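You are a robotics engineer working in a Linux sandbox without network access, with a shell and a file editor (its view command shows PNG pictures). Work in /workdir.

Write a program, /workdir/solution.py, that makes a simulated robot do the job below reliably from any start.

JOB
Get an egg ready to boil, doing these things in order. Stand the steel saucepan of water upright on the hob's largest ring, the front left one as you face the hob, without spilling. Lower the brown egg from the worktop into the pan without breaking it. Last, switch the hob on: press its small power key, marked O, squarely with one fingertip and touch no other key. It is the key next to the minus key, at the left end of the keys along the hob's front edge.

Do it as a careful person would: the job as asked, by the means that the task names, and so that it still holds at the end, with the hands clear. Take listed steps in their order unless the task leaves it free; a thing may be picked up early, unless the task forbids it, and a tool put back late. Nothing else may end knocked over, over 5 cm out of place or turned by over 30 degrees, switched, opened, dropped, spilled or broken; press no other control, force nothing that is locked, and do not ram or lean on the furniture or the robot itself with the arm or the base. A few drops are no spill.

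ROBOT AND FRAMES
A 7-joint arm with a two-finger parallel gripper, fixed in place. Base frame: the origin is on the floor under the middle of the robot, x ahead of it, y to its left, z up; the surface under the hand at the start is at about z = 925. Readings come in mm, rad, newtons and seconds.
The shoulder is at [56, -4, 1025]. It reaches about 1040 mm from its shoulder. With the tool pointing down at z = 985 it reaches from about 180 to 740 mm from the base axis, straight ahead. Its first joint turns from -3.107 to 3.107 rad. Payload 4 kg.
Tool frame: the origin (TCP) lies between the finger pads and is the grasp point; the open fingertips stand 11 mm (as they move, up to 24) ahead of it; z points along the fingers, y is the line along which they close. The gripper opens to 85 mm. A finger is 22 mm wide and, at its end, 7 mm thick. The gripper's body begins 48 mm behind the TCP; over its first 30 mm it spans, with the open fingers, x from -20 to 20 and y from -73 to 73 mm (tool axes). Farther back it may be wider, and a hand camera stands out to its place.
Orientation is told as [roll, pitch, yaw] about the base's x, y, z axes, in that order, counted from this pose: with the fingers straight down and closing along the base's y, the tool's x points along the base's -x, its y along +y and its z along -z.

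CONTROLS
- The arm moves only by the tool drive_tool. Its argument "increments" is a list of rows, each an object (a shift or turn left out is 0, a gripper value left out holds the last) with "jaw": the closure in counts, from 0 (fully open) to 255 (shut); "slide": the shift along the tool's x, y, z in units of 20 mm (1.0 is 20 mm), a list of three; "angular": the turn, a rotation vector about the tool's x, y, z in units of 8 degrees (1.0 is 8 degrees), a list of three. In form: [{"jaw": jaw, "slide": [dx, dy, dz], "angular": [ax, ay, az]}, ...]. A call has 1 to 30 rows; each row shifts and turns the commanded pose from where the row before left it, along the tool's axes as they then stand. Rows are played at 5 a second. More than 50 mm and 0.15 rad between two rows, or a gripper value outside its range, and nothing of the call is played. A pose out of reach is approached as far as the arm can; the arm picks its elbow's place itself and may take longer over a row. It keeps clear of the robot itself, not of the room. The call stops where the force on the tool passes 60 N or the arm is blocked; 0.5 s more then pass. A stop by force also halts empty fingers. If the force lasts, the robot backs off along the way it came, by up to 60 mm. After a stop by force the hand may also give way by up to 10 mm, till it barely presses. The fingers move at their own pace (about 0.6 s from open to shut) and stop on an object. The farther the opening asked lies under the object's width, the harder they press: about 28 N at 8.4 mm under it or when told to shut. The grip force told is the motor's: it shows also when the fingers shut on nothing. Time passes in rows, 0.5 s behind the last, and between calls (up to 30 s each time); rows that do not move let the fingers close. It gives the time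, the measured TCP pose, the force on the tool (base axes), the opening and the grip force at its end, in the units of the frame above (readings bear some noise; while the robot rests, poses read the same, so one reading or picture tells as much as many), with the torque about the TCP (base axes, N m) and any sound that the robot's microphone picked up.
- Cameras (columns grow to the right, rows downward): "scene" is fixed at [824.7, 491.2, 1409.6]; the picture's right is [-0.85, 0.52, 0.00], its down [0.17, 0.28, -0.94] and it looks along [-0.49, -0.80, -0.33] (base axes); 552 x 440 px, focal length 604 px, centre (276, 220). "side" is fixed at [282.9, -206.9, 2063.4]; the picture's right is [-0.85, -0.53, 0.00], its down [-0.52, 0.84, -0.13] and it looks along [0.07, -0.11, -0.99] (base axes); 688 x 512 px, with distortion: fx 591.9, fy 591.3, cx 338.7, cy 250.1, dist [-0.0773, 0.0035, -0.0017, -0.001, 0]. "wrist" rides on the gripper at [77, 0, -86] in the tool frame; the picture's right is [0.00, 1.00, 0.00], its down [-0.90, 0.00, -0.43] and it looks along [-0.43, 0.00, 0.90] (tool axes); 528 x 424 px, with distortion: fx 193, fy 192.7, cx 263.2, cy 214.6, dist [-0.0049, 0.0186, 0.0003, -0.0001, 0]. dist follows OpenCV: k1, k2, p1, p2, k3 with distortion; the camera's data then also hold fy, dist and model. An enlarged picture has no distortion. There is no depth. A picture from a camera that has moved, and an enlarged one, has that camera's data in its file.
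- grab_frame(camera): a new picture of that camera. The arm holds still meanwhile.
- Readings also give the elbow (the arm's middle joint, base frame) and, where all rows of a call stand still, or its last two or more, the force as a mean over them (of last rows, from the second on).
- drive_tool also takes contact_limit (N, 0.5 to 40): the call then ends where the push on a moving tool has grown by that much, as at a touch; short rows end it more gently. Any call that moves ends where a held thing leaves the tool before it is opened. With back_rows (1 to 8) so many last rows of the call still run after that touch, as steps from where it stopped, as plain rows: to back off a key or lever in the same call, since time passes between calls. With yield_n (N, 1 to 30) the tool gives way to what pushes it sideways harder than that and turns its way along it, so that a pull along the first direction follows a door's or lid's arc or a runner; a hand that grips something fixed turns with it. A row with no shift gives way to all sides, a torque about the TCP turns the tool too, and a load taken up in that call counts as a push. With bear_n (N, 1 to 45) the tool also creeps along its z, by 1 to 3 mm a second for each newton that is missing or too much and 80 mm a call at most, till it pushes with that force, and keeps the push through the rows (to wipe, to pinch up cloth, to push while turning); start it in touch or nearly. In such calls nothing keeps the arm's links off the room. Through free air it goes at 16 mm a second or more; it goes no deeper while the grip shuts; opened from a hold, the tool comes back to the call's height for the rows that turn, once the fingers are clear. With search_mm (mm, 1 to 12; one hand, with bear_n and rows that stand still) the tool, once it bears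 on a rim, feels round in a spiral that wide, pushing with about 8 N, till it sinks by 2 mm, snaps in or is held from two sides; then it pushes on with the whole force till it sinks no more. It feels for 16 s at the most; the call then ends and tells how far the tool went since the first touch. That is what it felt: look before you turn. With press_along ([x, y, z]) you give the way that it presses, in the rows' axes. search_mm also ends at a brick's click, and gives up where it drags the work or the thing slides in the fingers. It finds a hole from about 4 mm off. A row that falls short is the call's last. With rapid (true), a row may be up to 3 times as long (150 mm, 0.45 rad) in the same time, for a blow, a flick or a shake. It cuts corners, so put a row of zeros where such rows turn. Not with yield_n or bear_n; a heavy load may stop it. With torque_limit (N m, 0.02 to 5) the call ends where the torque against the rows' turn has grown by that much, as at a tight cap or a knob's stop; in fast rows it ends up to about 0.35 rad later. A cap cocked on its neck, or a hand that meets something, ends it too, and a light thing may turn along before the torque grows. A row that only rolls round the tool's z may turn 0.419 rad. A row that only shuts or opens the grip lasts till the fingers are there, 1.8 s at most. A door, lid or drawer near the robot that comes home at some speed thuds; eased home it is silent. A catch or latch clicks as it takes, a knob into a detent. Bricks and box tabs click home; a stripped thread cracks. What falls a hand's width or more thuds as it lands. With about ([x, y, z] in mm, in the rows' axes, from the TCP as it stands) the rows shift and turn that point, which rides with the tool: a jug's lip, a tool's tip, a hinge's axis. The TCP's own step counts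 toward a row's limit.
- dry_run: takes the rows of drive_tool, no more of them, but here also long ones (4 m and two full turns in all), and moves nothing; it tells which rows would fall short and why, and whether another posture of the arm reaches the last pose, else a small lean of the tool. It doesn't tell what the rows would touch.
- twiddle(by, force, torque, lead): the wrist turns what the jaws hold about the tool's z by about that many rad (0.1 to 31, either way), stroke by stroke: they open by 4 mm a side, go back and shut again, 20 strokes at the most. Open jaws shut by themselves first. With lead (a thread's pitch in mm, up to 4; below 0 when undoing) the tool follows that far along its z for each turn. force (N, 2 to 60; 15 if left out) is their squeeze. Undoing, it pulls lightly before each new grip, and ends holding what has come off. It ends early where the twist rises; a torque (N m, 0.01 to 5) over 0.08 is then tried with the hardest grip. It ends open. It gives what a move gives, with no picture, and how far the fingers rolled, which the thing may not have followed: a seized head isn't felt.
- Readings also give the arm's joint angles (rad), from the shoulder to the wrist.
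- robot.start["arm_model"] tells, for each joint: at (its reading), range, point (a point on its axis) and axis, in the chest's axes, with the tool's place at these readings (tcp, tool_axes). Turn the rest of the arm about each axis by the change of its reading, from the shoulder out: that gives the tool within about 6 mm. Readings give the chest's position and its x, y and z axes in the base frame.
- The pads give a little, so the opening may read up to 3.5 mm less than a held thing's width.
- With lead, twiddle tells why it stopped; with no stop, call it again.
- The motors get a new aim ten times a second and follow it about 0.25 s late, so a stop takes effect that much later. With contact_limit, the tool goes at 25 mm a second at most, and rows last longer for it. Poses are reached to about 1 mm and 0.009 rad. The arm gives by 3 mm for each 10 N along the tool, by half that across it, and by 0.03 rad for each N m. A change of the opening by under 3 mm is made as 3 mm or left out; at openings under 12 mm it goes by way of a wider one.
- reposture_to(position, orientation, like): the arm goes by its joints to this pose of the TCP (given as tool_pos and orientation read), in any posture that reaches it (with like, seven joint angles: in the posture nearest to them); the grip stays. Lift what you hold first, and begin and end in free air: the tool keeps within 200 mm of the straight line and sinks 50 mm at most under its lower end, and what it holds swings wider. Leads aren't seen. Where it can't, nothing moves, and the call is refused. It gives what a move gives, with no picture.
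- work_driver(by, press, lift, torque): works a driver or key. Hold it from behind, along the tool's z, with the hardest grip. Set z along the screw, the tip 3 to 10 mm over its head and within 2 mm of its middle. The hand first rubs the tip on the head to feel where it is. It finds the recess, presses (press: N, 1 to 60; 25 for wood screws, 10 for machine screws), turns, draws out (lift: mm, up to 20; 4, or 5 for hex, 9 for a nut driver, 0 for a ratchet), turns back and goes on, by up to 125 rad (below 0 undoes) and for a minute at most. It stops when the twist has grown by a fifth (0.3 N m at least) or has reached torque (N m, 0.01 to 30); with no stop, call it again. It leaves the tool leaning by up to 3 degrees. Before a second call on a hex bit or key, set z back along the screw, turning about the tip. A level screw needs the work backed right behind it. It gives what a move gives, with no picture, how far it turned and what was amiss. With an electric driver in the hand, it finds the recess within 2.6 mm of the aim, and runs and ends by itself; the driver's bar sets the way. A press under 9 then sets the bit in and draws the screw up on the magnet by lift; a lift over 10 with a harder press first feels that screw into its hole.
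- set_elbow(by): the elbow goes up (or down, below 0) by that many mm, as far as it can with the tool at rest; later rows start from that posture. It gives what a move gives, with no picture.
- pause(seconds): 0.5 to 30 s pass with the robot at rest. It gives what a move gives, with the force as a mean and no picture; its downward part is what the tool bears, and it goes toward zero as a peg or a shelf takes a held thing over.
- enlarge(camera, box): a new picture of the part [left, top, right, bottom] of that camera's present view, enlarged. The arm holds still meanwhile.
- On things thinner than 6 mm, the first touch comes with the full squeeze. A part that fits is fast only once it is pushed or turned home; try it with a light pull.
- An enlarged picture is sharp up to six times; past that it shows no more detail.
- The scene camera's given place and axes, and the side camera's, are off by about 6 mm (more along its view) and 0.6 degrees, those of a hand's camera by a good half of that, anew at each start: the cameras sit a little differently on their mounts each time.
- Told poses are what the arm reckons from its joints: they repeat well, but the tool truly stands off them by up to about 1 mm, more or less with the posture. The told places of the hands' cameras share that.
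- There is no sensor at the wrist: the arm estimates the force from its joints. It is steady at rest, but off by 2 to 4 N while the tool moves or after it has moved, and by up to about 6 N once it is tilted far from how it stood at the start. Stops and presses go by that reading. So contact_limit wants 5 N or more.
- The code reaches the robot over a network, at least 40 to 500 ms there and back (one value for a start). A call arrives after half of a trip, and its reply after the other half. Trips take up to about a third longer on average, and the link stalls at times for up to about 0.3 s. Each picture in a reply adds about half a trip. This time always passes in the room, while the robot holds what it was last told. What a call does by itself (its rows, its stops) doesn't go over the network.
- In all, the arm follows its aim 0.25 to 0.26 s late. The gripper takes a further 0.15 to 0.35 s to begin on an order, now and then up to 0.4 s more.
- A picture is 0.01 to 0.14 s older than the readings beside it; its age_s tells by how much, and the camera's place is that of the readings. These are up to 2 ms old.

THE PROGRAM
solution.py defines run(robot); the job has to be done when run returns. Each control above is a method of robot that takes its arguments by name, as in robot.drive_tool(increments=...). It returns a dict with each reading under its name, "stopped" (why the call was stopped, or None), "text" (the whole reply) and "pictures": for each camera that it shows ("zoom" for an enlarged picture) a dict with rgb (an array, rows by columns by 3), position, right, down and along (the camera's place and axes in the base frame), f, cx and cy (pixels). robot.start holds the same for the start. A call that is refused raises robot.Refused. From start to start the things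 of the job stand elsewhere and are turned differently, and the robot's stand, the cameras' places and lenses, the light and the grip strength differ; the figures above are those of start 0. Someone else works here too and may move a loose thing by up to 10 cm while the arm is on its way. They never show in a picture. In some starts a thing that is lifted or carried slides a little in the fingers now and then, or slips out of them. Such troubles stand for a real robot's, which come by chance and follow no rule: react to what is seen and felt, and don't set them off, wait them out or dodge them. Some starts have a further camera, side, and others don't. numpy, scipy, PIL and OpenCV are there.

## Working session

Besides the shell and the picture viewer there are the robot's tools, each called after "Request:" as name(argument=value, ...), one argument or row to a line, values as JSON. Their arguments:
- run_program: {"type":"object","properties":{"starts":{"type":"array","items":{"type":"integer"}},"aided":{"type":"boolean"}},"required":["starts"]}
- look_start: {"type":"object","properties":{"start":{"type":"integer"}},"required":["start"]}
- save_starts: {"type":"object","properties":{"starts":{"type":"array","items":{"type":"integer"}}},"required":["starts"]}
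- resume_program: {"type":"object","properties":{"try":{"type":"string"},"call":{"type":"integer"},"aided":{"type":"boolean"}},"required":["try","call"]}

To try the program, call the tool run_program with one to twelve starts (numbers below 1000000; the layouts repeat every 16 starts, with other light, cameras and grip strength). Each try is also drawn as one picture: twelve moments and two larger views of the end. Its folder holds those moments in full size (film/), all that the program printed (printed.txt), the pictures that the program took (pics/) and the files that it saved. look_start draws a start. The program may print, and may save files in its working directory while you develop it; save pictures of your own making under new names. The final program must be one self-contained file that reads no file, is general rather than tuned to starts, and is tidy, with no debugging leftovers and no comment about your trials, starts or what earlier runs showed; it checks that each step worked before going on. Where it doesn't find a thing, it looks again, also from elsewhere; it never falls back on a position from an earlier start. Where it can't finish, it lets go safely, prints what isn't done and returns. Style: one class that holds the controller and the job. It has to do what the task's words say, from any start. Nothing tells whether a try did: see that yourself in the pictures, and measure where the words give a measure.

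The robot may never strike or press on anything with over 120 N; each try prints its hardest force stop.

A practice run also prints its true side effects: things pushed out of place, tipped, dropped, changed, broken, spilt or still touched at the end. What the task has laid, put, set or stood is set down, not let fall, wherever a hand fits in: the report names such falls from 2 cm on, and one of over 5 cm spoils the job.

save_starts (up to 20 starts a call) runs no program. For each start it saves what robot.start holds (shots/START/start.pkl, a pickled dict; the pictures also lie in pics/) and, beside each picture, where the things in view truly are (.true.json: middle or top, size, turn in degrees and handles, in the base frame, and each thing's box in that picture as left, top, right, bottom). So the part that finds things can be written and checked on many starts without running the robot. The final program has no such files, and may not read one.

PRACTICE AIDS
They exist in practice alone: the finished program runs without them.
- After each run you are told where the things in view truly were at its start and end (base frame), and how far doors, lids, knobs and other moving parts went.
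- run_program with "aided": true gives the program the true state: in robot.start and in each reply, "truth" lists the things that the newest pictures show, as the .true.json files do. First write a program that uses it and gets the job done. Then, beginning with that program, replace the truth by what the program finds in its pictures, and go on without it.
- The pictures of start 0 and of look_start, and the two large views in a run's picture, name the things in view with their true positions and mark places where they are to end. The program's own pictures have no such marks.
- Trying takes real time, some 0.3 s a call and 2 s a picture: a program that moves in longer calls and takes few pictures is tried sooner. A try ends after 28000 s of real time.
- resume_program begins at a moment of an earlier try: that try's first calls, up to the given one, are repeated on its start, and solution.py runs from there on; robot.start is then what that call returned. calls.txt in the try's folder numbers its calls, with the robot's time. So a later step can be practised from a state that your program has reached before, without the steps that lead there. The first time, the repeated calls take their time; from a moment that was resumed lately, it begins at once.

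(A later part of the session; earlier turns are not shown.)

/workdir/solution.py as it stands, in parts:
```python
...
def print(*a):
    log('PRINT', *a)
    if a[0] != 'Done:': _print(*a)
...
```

```bash
cd /workdir && sed -n 330,640p main.py
```

```text
        return steps[index] + shift * (steps[1] - steps[0]), top

    # ------------------------------------------------------------------ finding the hob

    @staticmethod
    def markings(view):
        """How much each pixel looks like thin, bright print on dark glass."""
        grey = view["log"].mean(2)
        ground = cv2.morphologyEx(grey, cv2.MORPH_OPEN, np.ones((7, 7), np.uint8))
        return grey - ground

    def spot_hob(self, view):
        """Searches a picture for the pattern of rings.  Returns (score, origin, right)."""
        cell = 5.0
        grid = self.grid(-1300 - 1300j, 1300 + 1300j, cell)
        lines = cv2.GaussianBlur(np.clip(self.markings(view) / 0.4, 0, 1), (0, 0), 0.8)
        lines, seen = self.sample(view, lines, self.points(grid, HOB_Z))
        offsets = np.abs(self.offsets(135, cell))
        fits = []
        for _, radius in RINGS:
            band, wide = (np.exp(-0.5 * ((offsets - radius) / width) ** 2) for width in (4, 11))
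            fit = fftconvolve(lines * seen, band / band.sum() - wide / wide.sum(), "same")
            fits.append(fit.astype(np.float32))
        near = [cv2.dilate(fit, np.ones((3, 3), np.uint8)) for fit in fits]
        best = (0.0, None, None)
        for right in np.exp(1j * np.radians(np.arange(0, 360, 2))):
            score = fits[0].copy()
            for (centre, _), fit in zip(RINGS[1:], near[1:]):
                shift = -centre * right / cell
                score += np.roll(fit, (round(shift.imag), round(shift.real)), (0, 1))
            score *= ((grid / right).imag > -FRONT_EDGE) & (np.abs(grid) < 1000)
            if score.max() > best[0]:
                best = (score.max(), grid.flat[score.argmax()], right)
        return best

    def ring_rays(self, view, window):
        """Rays, in the camera's axes, to the rings' lines near where they are expected."""
        lines = self.markings(view)
        steps = np.arange(-window, window + 0.1, 0.5)
        around = np.exp(1j * np.linspace(0, 2 * np.pi, 90, endpoint=False))
        position, axes = self.placed(view)
        found = []
        for centre, radius in RINGS:
            places = self.from_hob(centre + around[:, None] * (radius + steps))
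            profiles, seen = self.sample(view, lines, self.points(places, HOB_Z))
            shift, height = self.crest(cv2.GaussianBlur(profiles, (9, 1), 2), steps)
            good = seen.all(1) & (height > 0.25) & (np.abs(shift) < window - 1)
            points = self.points(self.from_hob(centre + around * (radius + shift)), HOB_Z)
            found.append((points[good] - position) @ axes.T)
        return found

    def fit_hob(self, views):
        """Fits the hob's place and the camera's seat on the hand to the rings in these views.
        Returns whether the rings bear the fit out."""
        spread = np.array([3, 3, 3, 0.005, 0.005, 0.005])

        def misses(guess, rays):
            origin, right = complex(*guess[:2]), np.exp(1j * guess[2])
            result = []
            for view, per_ring in zip(views, rays):
                position, axes = self.placed(view, guess[3:] * spread)
                for (centre, radius), local in zip(RINGS, per_ring):
                    way = local @ axes
                    hit = self.flat(position + way * (HOB_Z - position[2]) / way[:, 2:])
                    result.append(np.abs(hit - origin - right * centre) - radius)
            return np.concatenate(result + [guess[3:]])

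        for window, scale in ((24, 4.0), (10, 1.0), (5, 0.5)):
            rays = [self.ring_rays(view, window) for view in views]
            guess = np.r_[self.hob_origin.real, self.hob_origin.imag, np.angle(self.hob_right),
                          self.mount / spread]
            fit = least_squares(misses, guess, args=(rays,), loss="cauchy", f_scale=scale,
                                x_scale=[1, 1, 0.005] + [0.3] * 6)
            self.hob_origin, self.hob_right = complex(*fit.x[:2]), np.exp(1j * fit.x[2])
            self.mount = fit.x[3:] * spread
        counts = np.array([[len(local) for local in per_ring] for per_ring in rays])
        return (counts[:, 0].min() > 45 and counts[:, 1:].sum(1).min() > 30
                and np.median(np.abs(fit.fun)) < 0.8)

    def hob_sightings(self):
        """Likely places of the hob: first from where the arm stands, then looking around."""
        views = [self.view(picture, name == "wrist")
                 for name, picture in self.robot.start["pictures"].items()]
        yield from sorted(map(self.spot_hob, views), key=lambda sighting: -sighting[0])
        home = np.array(self.robot.start["tool_pos"])
        for swing in (0.0, -0.6, 0.6, -1.2, 1.2):
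            way = self.outward(self.flat(home)) * np.exp(1j * swing)
            xy = self.flat(self.shoulder) + 400 * way
            self.go(self.pose(xy, home[2], np.angle(way), 0.6 * way))
            yield self.spot_hob(self.snap())

    def find_hob(self):
        """Finds the hob, and calibrates the hand's camera on its rings."""
        self.unwind()
        for score, origin, right in self.hob_sightings():
            if score < 0.15:
                continue
            self.hob_origin, self.hob_right, self.mount = origin, right, np.zeros(6)
            views = []
            for place, turn in ((60 + 20j, 0.0), (40 - 30j, 1.4), (60 - 30j, -1.4)):
                views.append(self.look_at(self.from_hob(place), HOB_Z, 300, turn))
                if len(views) == 1:
                    _, self.hob_origin, self.hob_right = self.spot_hob(views[0])
                if self.hob_origin is None or not self.fit_hob(views):
                    break
            else:
                self.hob_found = True
                return
        raise RuntimeError("the hob was not found")

    # ------------------------------------------------------------------ finding the pan

    def search_places(self, last):
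        """Where to look for a loose thing, and with what turn of the hand."""
        if last is not None:
            yield last, 0.0
            yield last, 0.9
        for place, turn in ((-400 - 100j, 0.0), (-280 - 130j, -0.9), (-540 - 100j, 0.9),
                            (-680 - 150j, 0.0), (-100 - 100j, 0.0), (250 - 150j, 0.0)):
            yield self.from_hob(place), turn

    def fit_rim(self, view, centre):
        """Fits the rim near a centre.  Returns the centre and the share of the rim that fits."""
        around = np.exp(1j * np.linspace(0, 2 * np.pi, 120, endpoint=False))
        limits = ([-np.inf, -np.inf, RIM_RADIUS - 1], [np.inf, np.inf, RIM_RADIUS + 2])
        for window in (9, 7):
            steps = np.arange(-window, window + 0.1, 0.5)
            points = self.points(centre + around[:, None] * (RIM_RADIUS + steps),
                                 self.surface(centre) + PAN_HEIGHT)
            values, seen = self.sample(view, view["log"], points)
            slope = np.linalg.norm(np.gradient(values, 0.5, axis=1), axis=2)
            shift, height = self.crest(cv2.GaussianBlur(slope, (21, 1), 3.5), steps)
            seen = seen.all(1)
            if seen.sum() < 40:
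                return centre, 0.0
            edge = (centre + around * (RIM_RADIUS + shift))[seen]
            fit = least_squares(lambda c, edge: np.abs(edge - complex(*c[:2])) - c[2],
                                [centre.real, centre.imag, RIM_RADIUS], args=(edge,),
                                loss="cauchy", f_scale=2, bounds=limits)
            centre = complex(*fit.x[:2])
        return centre, np.mean((np.abs(fit.fun) < 3) & (height[seen] > 0.03))

    def is_ring(self, view, centre):
        """Whether a rim with that centre would show just where one of the hob's rings does."""
        position, _ = self.placed(view)
        scale = (position[2] - HOB_Z) / (position[2] - self.surface(centre) - PAN_HEIGHT)
        behind = self.to_hob(self.flat(position) + (centre - self.flat(position)) * scale)
        return any(abs(behind - ring) < 20 and abs(RIM_RADIUS * scale - radius) < 13
                   for ring, radius in RINGS)

    def spot_pan(self, view, near, within):
        """Searches a picture for the pan's rim.  Returns its centre, or None."""
        cell = 2.0
        span = (within + 100) * (1 + 1j)
        grid = self.grid(near - span, near + span, cell)
        points = self.points(grid, self.surface(near) + PAN_HEIGHT)
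        values, seen = self.sample(view, view["log"], points)
        slope = np.gradient(values, axis=1) + 1j * np.gradient(values, axis=0)
        edges = (slope ** 2).sum(2) / ((np.abs(slope) ** 2).sum(2) + 0.08 ** 2) * seen
        offsets = self.offsets(92, cell)
        band = np.exp(-0.5 * ((np.abs(offsets) - RIM_RADIUS) / 2) ** 2)
        score = fftconvolve(edges, band * np.exp(-2j * np.angle(offsets)) / band.sum(), "same").real
        score = (score * (np.abs(grid - near) < within)).astype(np.float32)
        for index in self.peaks(score, 5, 9):
            centre, share = self.fit_rim(view, grid[index])
            if score[index] > 0.15 and share > 0.75 and not self.is_ring(view, centre):
                return centre
        return None

    def handle_edges(self, view, centre, ways):
        """How clearly both edges of a rod show along each of these ways out from the pan."""
        along = np.arange(108, HANDLE_END - 9, 6.0)
        z = self.surface(centre) + 82 + 0.125 * along
        strips = [self.sample(view, view["log"].mean(2),
                              self.points(centre + ways[:, None] * (along + 1j * aside), z))
                  for aside in (-16, -6, 6, 16)]
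        values, seen = map(np.array, zip(*strips))
        left, right = values[0] - values[1], values[3] - values[2]
        contrast = np.minimum(np.abs(left), np.abs(right)) * (left * right > 0)
        return np.clip(contrast / np.where(left > 0, 0.6, 0.3), 0, 1) * seen.all(0)

    def find_handle(self, view, centre):
        """The way that the handle points, seen from more sides if need be, or None."""
        ways = np.exp(1j * np.radians(np.arange(360.0)))
        edges = self.handle_edges(view, centre, ways)
        for turn in (1.1, -1.1, 0.0):
            if edges.mean(1).max() > 0.65:
                break
            view = self.look_at(centre, HOB_Z + 45, 330, turn)
            edges = np.maximum(edges, self.handle_edges(view, centre, ways))
        score = edges.mean(1)
        if score.max() < 0.65:
            return None
        best = (score > score.max() - 0.1) & (np.abs(ways - ways[score.argmax()]) < 0.15)
        return np.exp(1j * np.angle(ways[best].sum()))

    def find_pan(self):
        for place, turn in self.search_places(self.pan):
            view = self.look_at(place, HOB_Z + 45, 320, turn)
            centre = self.spot_pan(view, place, 330)
            if centre is not None:
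                self.pan, self.handle = centre, self.find_handle(view, centre)
                if self.handle is not None:
                    return
        raise RuntimeError("the saucepan was not found")

    def confirm_pan(self, view, tolerance):
        """Checks that the pan stands where it should.  If not, it has to be found anew."""
        centre = self.spot_pan(view, self.pan, 130)
        if centre is None or abs(centre - self.pan) > tolerance:
            self.handle = None
        if centre is not None:
            self.pan = centre
        if self.handle is None:
            raise RuntimeError("the saucepan is not where it was expected")

    # ------------------------------------------------------------------ finding the egg

    @staticmethod
    def brownness(view):
        return view["log"] @ np.array([1.0, -0.3, -0.7], np.float32)

    def brown_spots(self, view, z, near, within):
        """The places of egg-sized patches that are browner than their surroundings."""
        cell = 2.0
        span = (within + 50) * (1 + 1j)
        grid = self.grid(near - span, near + span, cell)
        brown, seen = self.sample(view, self.brownness(view), self.points(grid, z))
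        distance = np.abs(self.offsets(46, cell))
        score = np.zeros(grid.shape, np.float32)
        for sign, mask in ((1, distance < 16), (-1, (distance > 34) & (distance < 46))):
            total, count = (fftconvolve(each, mask * 1.0, "same") for each in (brown * seen, seen))
            score += sign * total / np.maximum(count, 1)
            score -= count < 0.3 * mask.sum()
        score *= seen & (np.abs(grid - near) < within)
        return [grid[index] for index in self.peaks(score, 8, 15) if score[index] > 0.12]

    def fit_egg(self, view, centre, z):
        """Fits the egg's outline near a centre.  Returns (centre, long axis) or None."""
        position, _ = self.placed(view)
        brown = self.brownness(view)
        around = np.linspace(0, 2 * np.pi, 48, endpoint=False)
        steps = np.arange(11, 38, 0.5)
        limits = ([-np.inf] * 3 + [0.7], [np.inf] * 3 + [1.3])

        def misses(guess, rays):
            frame = Rotation.from_euler("z", guess[2]).as_matrix() / (EGG_AXES * guess[3])
            start, ways = (position - [guess[0], guess[1], z]) @ frame, rays @ frame
            gap = np.linalg.norm(np.cross(start, ways), axis=1) / np.linalg.norm(ways, axis=1)
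            return (gap - 1) * EGG_AXES[1] * guess[3]

        for _ in range(2):
            middle = self.points(centre, z)
            sides = np.linalg.svd((middle - position)[None])[2][1:]
            spokes = np.c_[np.cos(around), np.sin(around)] @ sides
            values, seen = self.sample(view, brown, middle + spokes[:, None] * steps[:, None])
            fall = cv2.GaussianBlur(-np.gradient(values, axis=1), (9, 1), 1.5)
            radius, height = self.crest(fall, steps)
            seen = (seen | (steps > radius[:, None] + 2)).all(1)
            if seen.sum() < 36:
                return None
            rays = (middle + spokes * radius[:, None] - position)[seen]
            fit = min((least_squares(misses, [centre.real, centre.imag, angle, 1.0], args=(rays,),
                                     loss="cauchy", f_scale=1.5, x_scale=[1, 1, 0.1, 0.05],
                                     bounds=limits)
                       for angle in (0.0, 1.0, 2.0)), key=lambda result: result.cost)
            centre = complex(*fit.x[:2])
        if abs(fit.x[3] - 1) > 0.15 or np.mean((np.abs(fit.fun) < 2) & (height[seen] > 0.01)) < 0.7:
            return None
        return centre, np.exp(1j * fit.x[2])

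    def see_egg(self, view, near, within):
        """Notes the egg if the picture shows it lying outside the pan."""
        for spot in self.brown_spots(view, self.surface(near) + EGG_AXES[2], near, within):
            if (self.to_hob(spot).imag < FRONT_EDGE - 10 or abs(spot - self.pan) < PAN_RADIUS + 10
                    or self.appliance_gap(self.to_hob(spot)) < -40):
                continue
            found = self.fit_egg(view, spot, self.surface(spot) + EGG_AXES[2])
            if found:
                self.egg, self.egg_axis = found
                return True
        return False

    def find_egg(self):
        for place, turn in self.search_places(self.egg):
            if self.see_egg(self.look_at(place, WORKTOP_Z, 330, turn), place, 330):
                return
        raise RuntimeError("the egg was not found")

    def look_into_pan(self):
        """Checks the pan's place, and notes whether the egg lies in it."""
        z = self.surface(self.pan) + PAN_FLOOR + EGG_AXES[2]
        for aside, turn in ((0, 0.0), (-50, 0.8), (50, -0.8)):
            view = self.look_at(self.pan + aside * self.hob_right, HOB_Z + 45, 225, turn)
            self.confirm_pan(view, 15)
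            if any(self.fit_egg(view, spot, z) for spot in self.brown_spots(view, z, self.pan, 70)):
                self.egg_in_pan, self.egg = True, None
                return

    # ------------------------------------------------------------------ the saucepan

    @staticmethod
    def appliance_gap(places):
        """The distance to the wall and to the back strip where the kettle and the jars stand."""
        past = places - KETTLE
        strip = np.hypot(np.maximum(past.real, 0), np.maximum(-past.imag, 0)) - KETTLE_RADIUS
        return np.minimum(strip, BACK_EDGE - places.imag)

    def pan_gap(self, xy):
        """The level distance to the pan and its handle."""
        place = (xy - self.pan) / self.handle
```

```bash
cd /workdir && sed -n 640,950p main.py; cat dev.py
```

```text
        place = (xy - self.pan) / self.handle
        return np.minimum(np.abs(place) - PAN_RADIUS,
                          np.abs(place - np.clip(place.real, 0, HANDLE_END)) - HANDLE_RADIUS)

    def rim_grip(self, centre, side, hand, pitch, foot_z):
        """The pose that pinches the pan's wall on that side, with the camera to that hand."""
        heading = side * 1j * hand
        return self.pose(centre + RIM_GRIP_RADIUS * side, foot_z + PAN_HEIGHT - RIM_GRIP_DEPTH,
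                         np.angle(heading), pitch * heading - WALL_FLARE * side)

    @staticmethod
    def crowding(paths, gaps, wanted):
        """The cost of the gaps that paths leave, forbidding where one closes."""
        tight = np.maximum(wanted - gaps[:, 1:], 0) ** 2 * np.abs(np.diff(paths))
        return tight.sum(1) / 4500 + FORBIDDEN * (gaps.min(1) < np.minimum(gaps[:, 0] - 1, 12))

    def pan_paths(self, t, egg):
        """The best curves from the pan round the egg to the ring, and their costs."""
        bends = self.offsets(300, 60.0).ravel()
        first, second = (each.reshape(-1, 1) for each in np.meshgrid(bends, bends))
        paths = (1 - t) * (self.to_hob(self.pan) + 3 * t * ((1 - t) * first + t * second))
        cost = (0.2 * np.abs(np.diff(paths)).sum(1)
                + self.crowding(paths, np.abs(paths - egg) - PAN_RADIUS - EGG_AXES[0], 70)
                + self.crowding(paths, self.appliance_gap(paths) - PAN_RADIUS, 40)
                + self.crowding(paths, np.abs(paths - POWER_KEY) - PAN_RADIUS - 10, 40)
                + self.crowding(paths, paths.imag - FRONT_EDGE - 35, 50))
        best = np.argsort(cost)[:600]
        return paths[best], cost[best]

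    def best_carry(self, lift):
        """Chooses a grip on the rim near the handle, where the pan hangs most level, a way to the
        ring, and a turn that takes the handle clear of the kettle, the egg and the key."""
        handle = self.handle / self.hob_right
        egg = np.inf if self.egg_in_pan else self.to_hob(self.egg)
        t = np.linspace(0, 1, 33)
        paths, path_cost = self.pan_paths(t, egg if lift < PAN_LIFT_OVER_EGG else np.inf)
        sides, hands, pitches = (each.reshape(-1, 1) for each in np.meshgrid(
            np.exp(1j * np.radians(np.arange(0, 360, 10))), [1, -1], [0.0, 0.25, 0.5]))
        to_handle = np.angle(handle / sides)[:, 0]
        too_near = np.abs(to_handle) < np.where(to_handle * hands[:, 0] > 0, 1.3, 0.7)
        grip_cost = 200 * pitches[:, 0] - 40 * np.cos(to_handle) + FORBIDDEN * too_near
        least, carry = 0.9 * FORBIDDEN, None
        for turn in np.radians(np.arange(-150, 151, 15)):
            end = handle * np.exp(1j * turn)
            from_egg = np.abs(end * np.linspace(100, HANDLE_END, 8) - egg).min()
            end_cost = (15 * abs(turn) + FORBIDDEN * (abs(np.angle(end / POWER_KEY)) < 1.15)
                        + 60 * max(-end.imag, 0) + 3 * max(150 - from_egg, 0))
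            for begin in (0.0, 0.5):
                spin = np.exp(1j * turn * np.clip((t - begin) / (1 - begin), 0, 1))
                gaps = np.minimum(*(self.appliance_gap(paths + reach * handle * spin)
                                    for reach in (160, HANDLE_END))) - HANDLE_RADIUS
                cost = path_cost + self.crowding(paths, gaps, 40)
                way = cost.argmin()
                poses = self.rim_grip(self.from_hob(paths[way]), sides * spin * self.hob_right,
                                      hands, pitches, WORKTOP_Z + lift)
                leeway = self.leeway(poses).min(1)
                total = (cost[way] + end_cost + grip_cost + FORBIDDEN * (leeway < 0)
                         + 1.5 * np.maximum(25 - leeway, 0))
                if total.min() < least:
                    least, carry = total.min(), poses[total.argmin()]
        return carry

    def plan_carry(self):
        """The poses of a low carry, which passes over the egg only if there is no way round."""
        for lift in (PAN_LIFT, PAN_LIFT_OVER_EGG):
            carry = self.best_carry(lift)
            if carry is not None:
                pieces = [self.line(start, goal, 30) for start, goal in zip(carry, carry[1:])]
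                return np.concatenate([carry[:1], *pieces])
        raise RuntimeError("there is no clear way for the saucepan")

    def take_pan(self, hold):
        """Looks once more from right above the grip, then pinches the rim."""
        self.travel(self.raised(hold, TRAVEL_Z))
        view = self.snap()
        self.confirm_pan(view, 8)
        if not self.egg_in_pan:
            egg = self.egg
            if self.see_egg(view, egg, 130) and abs(self.egg - egg) > 15:
                raise RuntimeError("the egg is not where it was expected")
        self.grip(48)
        self.go(self.raised(hold, hold[2] + RIM_GRIP_DEPTH + 35))
        if self.move(hold, 5, contact_limit=8) or not 1.5 < self.grip(0) < 12:
            self.grip(48)
            self.handle = None
            raise RuntimeError("the fingers missed the saucepan's rim")
        self.load = "pan"
        self.full_squeeze = self.state["grip_force"]

    def carry_pan(self, carry):
        """Carries the pan in short legs.  Ends early where it touches, slips or tilts too far."""
        unloaded = self.state["ft_force"][2]
        stopped = self.move(carry[0], 4)
        for leg in np.array_split(carry[1:], 6):
            weight, gape = unloaded - self.state["ft_force"][2], self.state["opening"]
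            if stopped or weight < 4 or not 1.5 < gape < 15:
                return
            # A pan that levers the fingers apart hangs lower on its far side.
            leg = leg + [0, 0, np.clip(4 * (gape - 4), 0, 30), 0, 0, 0]
            if leg[0, 2] > self.aim[2] + 3:
                self.go(self.raised(self.aim, leg[0, 2]), 4)
            stopped = self.follow(leg, contact_limit=15)

    def set_pan_down(self):
        """Lowers the pan till it stands, lets go and lifts the fingers out."""
        down = self.aim.copy()
        down[2] = self.surface(self.flat(down)) + PAN_HEIGHT - RIM_GRIP_DEPTH - 3
        if down[2] < self.aim[2]:
            self.move(down, 2, contact_limit=14)
        self.grip(20)
        self.grip(48)
        self.load = None
        self.aim = self.measured()
        self.go(self.raised(self.aim, HOB_Z + PAN_HEIGHT + 40), 10)

    def pan_on_ring(self):
        return self.handle is not None and abs(self.pan - self.hob_origin) < RING_TOLERANCE

    def stand_pan(self):
        if self.handle is None:
            self.find_pan()
        if self.pan_on_ring():
            return
        if self.egg is None and not self.egg_in_pan:
            self.find_egg()
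        carry = self.plan_carry()
        hold = carry[0].copy()
        hold[2] = self.surface(self.pan) + PAN_HEIGHT - RIM_GRIP_DEPTH
        self.take_pan(hold)
        handle, self.handle = self.handle, None
        self.carry_pan(carry)
        turn = np.exp(1j * (self.aim[3] - hold[3]))
        self.pan = self.flat(self.aim) + turn * (self.pan - self.flat(hold))
        self.set_pan_down()
        view = self.look_at(self.pan, HOB_Z + 45, 225)
        self.handle = handle * turn
        self.confirm_pan(view, 15)

    # ------------------------------------------------------------------ the egg

    def egg_grip(self, heading):
        """The pose that holds the egg where it lies."""
        def make(lean):
            middle = self.pose(self.egg, self.surface(self.egg) + EGG_AXES[2], heading, lean)
            return self.backed(middle, EGG_GRIP_ABOVE)

        return self.least_lean(make, self.outward(self.egg))

    def egg_heading(self):
        """The heading that takes the egg across its waist with the hand clear of the pan."""
        skews = np.array([0.0, 0.3, -0.3] * 2)
        ways = self.egg_axis * np.repeat([1, -1], 3) * np.exp(1j * skews)
        twists = np.abs(np.angle(ways / self.outward(self.egg)))
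        gaps = self.pan_gap(self.egg + ways[:, None] * HAND_OUTLINE).min(1)
        cost = twists + 10 * np.abs(skews) + np.maximum(15 - gaps, 0) + 1e3 * (twists > 2.3)
        return np.angle(ways[cost.argmin()])

    def holds_egg(self):
        return self.state["grip_force"] > 4 and 36 < self.state["opening"] < 47

    def take_egg(self):
        """Looks once more from close above the egg, then takes it with a gentle squeeze."""
        self.travel(self.backed(self.egg_grip(self.egg_heading()), 75))
        before = self.egg
        if not self.see_egg(self.snap(), before, 130) or abs(self.egg - before) > 10:
            raise RuntimeError("the egg is not where it was expected")
        hold = self.egg_grip(self.egg_heading())
        self.grip(68)
        self.go(self.backed(hold, 45))
        if self.move(hold, 4, contact_limit=6) is None:
            self.grip(46)
            self.grip(2 * EGG_AXES[1] - np.clip(180 / self.full_squeeze, 4.5, 6.5))
        if not self.holds_egg():
            self.grip(68)
            raise RuntimeError("the fingers missed the egg")
        self.load, self.egg_hold = "egg", hold

    def carry_egg(self, goal, step=20.0):
        self.go(goal, step)
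        if not self.holds_egg():
            raise RuntimeError("the egg slipped out of the fingers")

    def bring_egg(self, over):
        """Carries the egg close above the worktop as far as the pan allows, then over the rim."""
        low_z = self.aim[2] + 18
        self.carry_egg(self.raised(self.aim, low_z), 5)
        way = np.linspace(self.flat(self.aim), self.pan, 60)
        free = way[:np.argmax(self.pan_gap(way) < np.abs(HAND_OUTLINE).max() + 10)]
        if len(free):
            self.carry_egg(self.raised(self.pose(free[-1], low_z, over[3]), low_z))
        self.carry_egg(self.raised(self.aim, over[2] + 20))
        self.carry_egg(self.raised(over, over[2] + 20))
        self.carry_egg(over)

    def set_egg_down(self, rest):
        """Lowers the egg along the fingers till it touches the ground, and lets go."""
        if self.move(self.backed(rest, 18), 5, contact_limit=7) is None:
            self.move(self.backed(rest, -8), 1, contact_limit=5)
        if not self.holds_egg() or self.aim[2] > rest[2] + 22:
            raise RuntimeError("the egg did not get all the way down")
        self.grip(50)
        self.load = None
        self.go(self.backed(rest, 110), 10)

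    def lower_egg(self):
        if abs(self.egg - self.pan) < PAN_RADIUS + 30:
            self.look_into_pan()
            if self.egg_in_pan:
                return
        self.find_egg()
        self.take_egg()
        away = self.outward(self.pan)

        def make(lean):
            z = HOB_Z + PAN_FLOOR + EGG_AXES[2] + EGG_GRIP_ABOVE
            rest = self.pose(self.pan + 45 * lean, z, np.angle(away), lean)
            return np.array([rest, self.backed(rest, 110)])

        rest, over = self.least_lean(make, away)
        self.bring_egg(over)
        self.confirm_pan(self.snap(), 10)
        self.set_egg_down(rest)
        self.egg = self.pan
        self.look_into_pan()

    # ------------------------------------------------------------------ the power key

    def find_key(self):
        """Finds the O on the power key."""
        near = self.from_hob(POWER_KEY)
        cell = 0.5
        grid = self.grid(near - 22 - 22j, near + 22 + 22j, cell)
        mark = np.exp(-0.5 * ((np.abs(self.offsets(10, cell)) - KEY_MARK_RADIUS) / 1.8) ** 2)
        for aside, turn in ((0, 0.0), (50, 0.5), (-50, -0.5)):
            view = self.look_at(near + aside * self.hob_right, HOB_Z, 200, turn)
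            patch, _ = self.sample(view, view["log"].mean(2), self.points(grid, KEY_TOP_Z))
            match = cv2.matchTemplate(patch, mark.astype(np.float32), cv2.TM_CCOEFF_NORMED)
            row, column = np.array(self.peaks(match, 1, 3)[0]) + len(mark) // 2
            if match.max() > 0.6 and abs(grid[row, column] - near) < 8:
                return grid[row, column]
        raise RuntimeError("the power key was not found")

    def switch_on(self):
        """Presses the key with one fingertip, the other hanging beyond the hob's front edge."""
        key = self.find_key()
        offset = (self.grip(KEY_OPENING) + FINGER_THICKNESS) / 2
        touch = self.pose(key - 1j * self.hob_right * offset, KEY_TOP_Z + 21,
                          np.angle(self.hob_right))
        self.travel(self.backed(touch, 30))
        self.go(self.backed(touch, 8), 6)
        force = KEY_FORCES[self.presses]
        self.presses += 1
        self.move(self.backed(touch, -5 - force / 2), 1, contact_limit=force)
        self.go(self.backed(touch, 30))
        if not self.hob_on:
            raise RuntimeError("the power key did not click")

    # ------------------------------------------------------------------ the job

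    def let_go(self):
        """Puts down whatever the hand still holds, and lifts the hand clear."""
        if self.load == "pan":
            self.set_pan_down()
        elif self.load == "egg" and self.holds_egg():
            self.travel(self.backed(self.egg_hold, 30))
            self.set_egg_down(self.egg_hold)
        elif self.load == "egg":
            self.load, self.egg = None, self.flat(self.aim)
            self.grip(50)
        self.go(self.raised(self.aim, TRAVEL_Z), 20)

    def next_step(self):
        if self.load:
            return self.let_go
        if not self.hob_found:
            return self.find_hob
        if not self.pan_on_ring():
            return self.stand_pan
        if not self.egg_in_pan:
            return self.lower_egg
        if not self.hob_on and self.presses < len(KEY_FORCES):
            return self.switch_on
        return None

    def attempt(self, step):
        try:
            step()
        except (RuntimeError, ValueError, self.robot.Refused) as trouble:
            print(f"{step.__name__}: {trouble}")

    def work(self):
        for _ in range(MAX_TRIES):
            step = self.next_step()
            if step is None:
                break
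            self.attempt(step)
        self.attempt(self.let_go)
        for done, what in ((self.pan_on_ring(), "standing the saucepan on the ring"),
                           (self.egg_in_pan, "lowering the egg into the pan"),
                           (self.hob_on, "switching the hob on")):
            print("Done:" if done else "Not done:", what)


def run(robot):
    EggCook(robot).work()


import pickle as _pk, traceback as _tb
_LOG = open('log.txt', 'w')
def _f(x):
    if isinstance(x, (complex, np.complexfloating)):
        return '(%.1f,%.1f)' % (x.real, x.imag) if abs(x) > 1.01 else '<%.1f>' % np.degrees(np.angle(x))
    if isinstance(x, (float, np.floating)): return '%.2f' % x
    if isinstance(x, dict): return 'view'
    if isinstance(x, np.ndarray): return str(np.round(x, 2).tolist()) if x.size <= 6 else 'arr%s' % (x.shape,)
    if isinstance(x, (list, tuple)): return '[' + ' '.join(map(_f, x)) + ']'
    return str(x)
def log(*a):
    _LOG.write(' '.join(map(_f, a)) + '\n'); _LOG.flush()
class Dev(EggCook):
    T = {}; n = 0; k = 0
    def call(self, name, **a):
        r = super().call(name, **a); self.k += 1
        for t in r.get('truth') or []: self.T[t['name']] = t
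        if name != 'grab_frame' and name != 'enlarge':
            o = {k: v for k, v in a.items() if k in ('contact_limit', 'back_rows')}
            rows = a.get('increments', [])
            log('  #%d' % self.k, name[:5], len(rows), rows[0].get('jaw', '') if rows else '', str(o) if o else '', 't', r.get('t'), self.measured(), 'F', r.get('ft_force'), 'op', r.get('opening'), r.get('grip_force'), 'STOP ' + r['stopped'][:160] if r['stopped'] else '')
        if 'heard' in r: log('  HEARD', r['heard'], self.k)
        if r.get('pictures'):
            pic = list(r['pictures'].values())[0]; self.n += 1
            seen = [t['name'] for t in r.get('truth') or []]
            _pk.dump(dict(pic=pic, cam=a.get('camera'), T=dict(self.T), seen=seen, state={k: v for k, v in self.state.items() if k not in ('pictures',)}, mount=self.mount, hob=(self.hob_origin, self.hob_right), pan=self.pan, egg=self.egg, load=self.load, by=[f.name for f in _tb.extract_stack()[-8:-1] if f.name != 'w']), open('p%02d.pkl' % self.n, 'wb'))
            cv2.imwrite('p%02d.jpg' % self.n, pic['rgb'][:, :, ::-1])
            tr = ''
            if 'saucepan' in seen:
                p = self.T['saucepan']; y = np.exp(1j * np.radians(p['yaw']))
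                tr += ' pan %s %s tilt %s z %s' % (_f(complex(*p['centre'][:2]) - 76 * y), p['yaw'], p['tilt'], p['foot_top_z'][0])
            if 'egg' in seen:
                p = self.T['egg']; tr += ' egg %s %s' % (p['centre'], p['yaw'])
            log('  #%d PIC %d' % (self.k, self.n), tr)
        return r
def _wrapm(name, show):
    f = getattr(EggCook, name, None)
    if f is None: return
    def w(self, *a, **k):
        r = f(self, *a, **k)
        log(name, '->', r, *[getattr(self, s, None) for s in show])
        return r
    w.__name__ = name
    setattr(Dev, name, w)
for _n, _s in dict(fit_hob=['hob_origin', 'hob_right', 'mount'], spot_pan=[], find_handle=[], see_egg=['egg', 'egg_axis'], take_pan=[], take_egg=[], carry_pan=[], find_key=[], look_into_pan=['egg_in_pan'], stand_pan=[], lower_egg=[], switch_on=[], let_go=[]).items(): _wrapm(_n, _s)
_print = print
def print(*a):
    log('PRINT', *a)
    if a[0] != 'Done:': _print(*a)
def run(robot):
    try: Dev(robot).work()
    except Exception:
        log(_tb.format_exc()); print(_tb.format_exc()[-400:])
```

```bash
cd /workdir && python3 - <<'E'
import re,ast
s=open('main.py').read()
print('long',[i+1 for i,l in enumerate(s.splitlines()) if len(l)>100])
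t=ast.parse(s)
for n in t.body:
    if isinstance(n,ast.Assign):
        k=n.targets[0].id
        if len(re.findall(r'\b'+k+r'\b',s))<2: print('unused',k)
    if isinstance(n,ast.ClassDef):
        for f in n.body:
            if isinstance(f,ast.FunctionDef) and len(re.findall(r'\b'+f.name+r'\b',s))<2: print('unused',f.name)
E
sed -i 's/self.carry_egg(self.raised(self.pose(free\[-1\], low_z, over\[3\]), low_z))/self.carry_egg(self.raised(self.pose(free[-1], low_z, over[3]), low_z), 15)/' main.py
grep -n "free\[-1\]" main.py; cp main.py solution.py; python3 -c "import solution"; ls; ls runs 2>/dev/null | tail -5; cat tmp/res.py; cat tmp/brief.sh
```

```text
long []
unused __init__
829:            self.carry_egg(self.raised(self.pose(free[-1], low_z, over[3]), low_z), 15)
dev.py
main.py
pics
runs
shots
solution.py
start0
tmp
012_start4012
012_start4015
012_start4024
012_start4025
012_start4040
import sys,glob,pickle,numpy as np,re
for run in sys.argv[1:]:
  for d in sorted(glob.glob('/workdir/runs/%s_start*'%run),key=lambda s:int(s.split('start')[1])):
    n=int(d.split('start')[1]);L=open(d+'/log.txt').read()
    print('==',n,'L%d'%(n%16),'grips',re.findall(r'255 .* op ([\d.]+) ([\d.]+)',L),'eggtakes',L.count('take_egg ->'),'clicks',L.count('HEARD click'),'max op',max(map(float,re.findall(r"limit': 15.* op ([\d.]+)",L) or [0])))
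    for l in L.split('\n'):
        if (('PRINT' in l and 'Done:' not in l) or ('HEARD' in l and 'click' not in l) or ('STOP' in l and not re.search(r"limit': (5|10|14)}",l)) or 'Error' in l): print('   ',l.replace('the force on the tool changed by as much as was asked','touch').replace('contact_limit','cl')[:230])
for d in "$@"; do echo "== $d"; grep -E "PRINT|HEARD|STOP|Trace|Error|-> None" runs/$d/log.txt | grep -v "PRINT Done\|take_pan\|take_egg\|carry_pan\|let_go\|switch_on ->\|lower_egg ->\|stand_pan ->\|look_into_pan -> None True" | sed 's/the force on the tool changed by as much as was asked.*/touch/; s/contact_limit/cl/' | cut -c1-250; done
```

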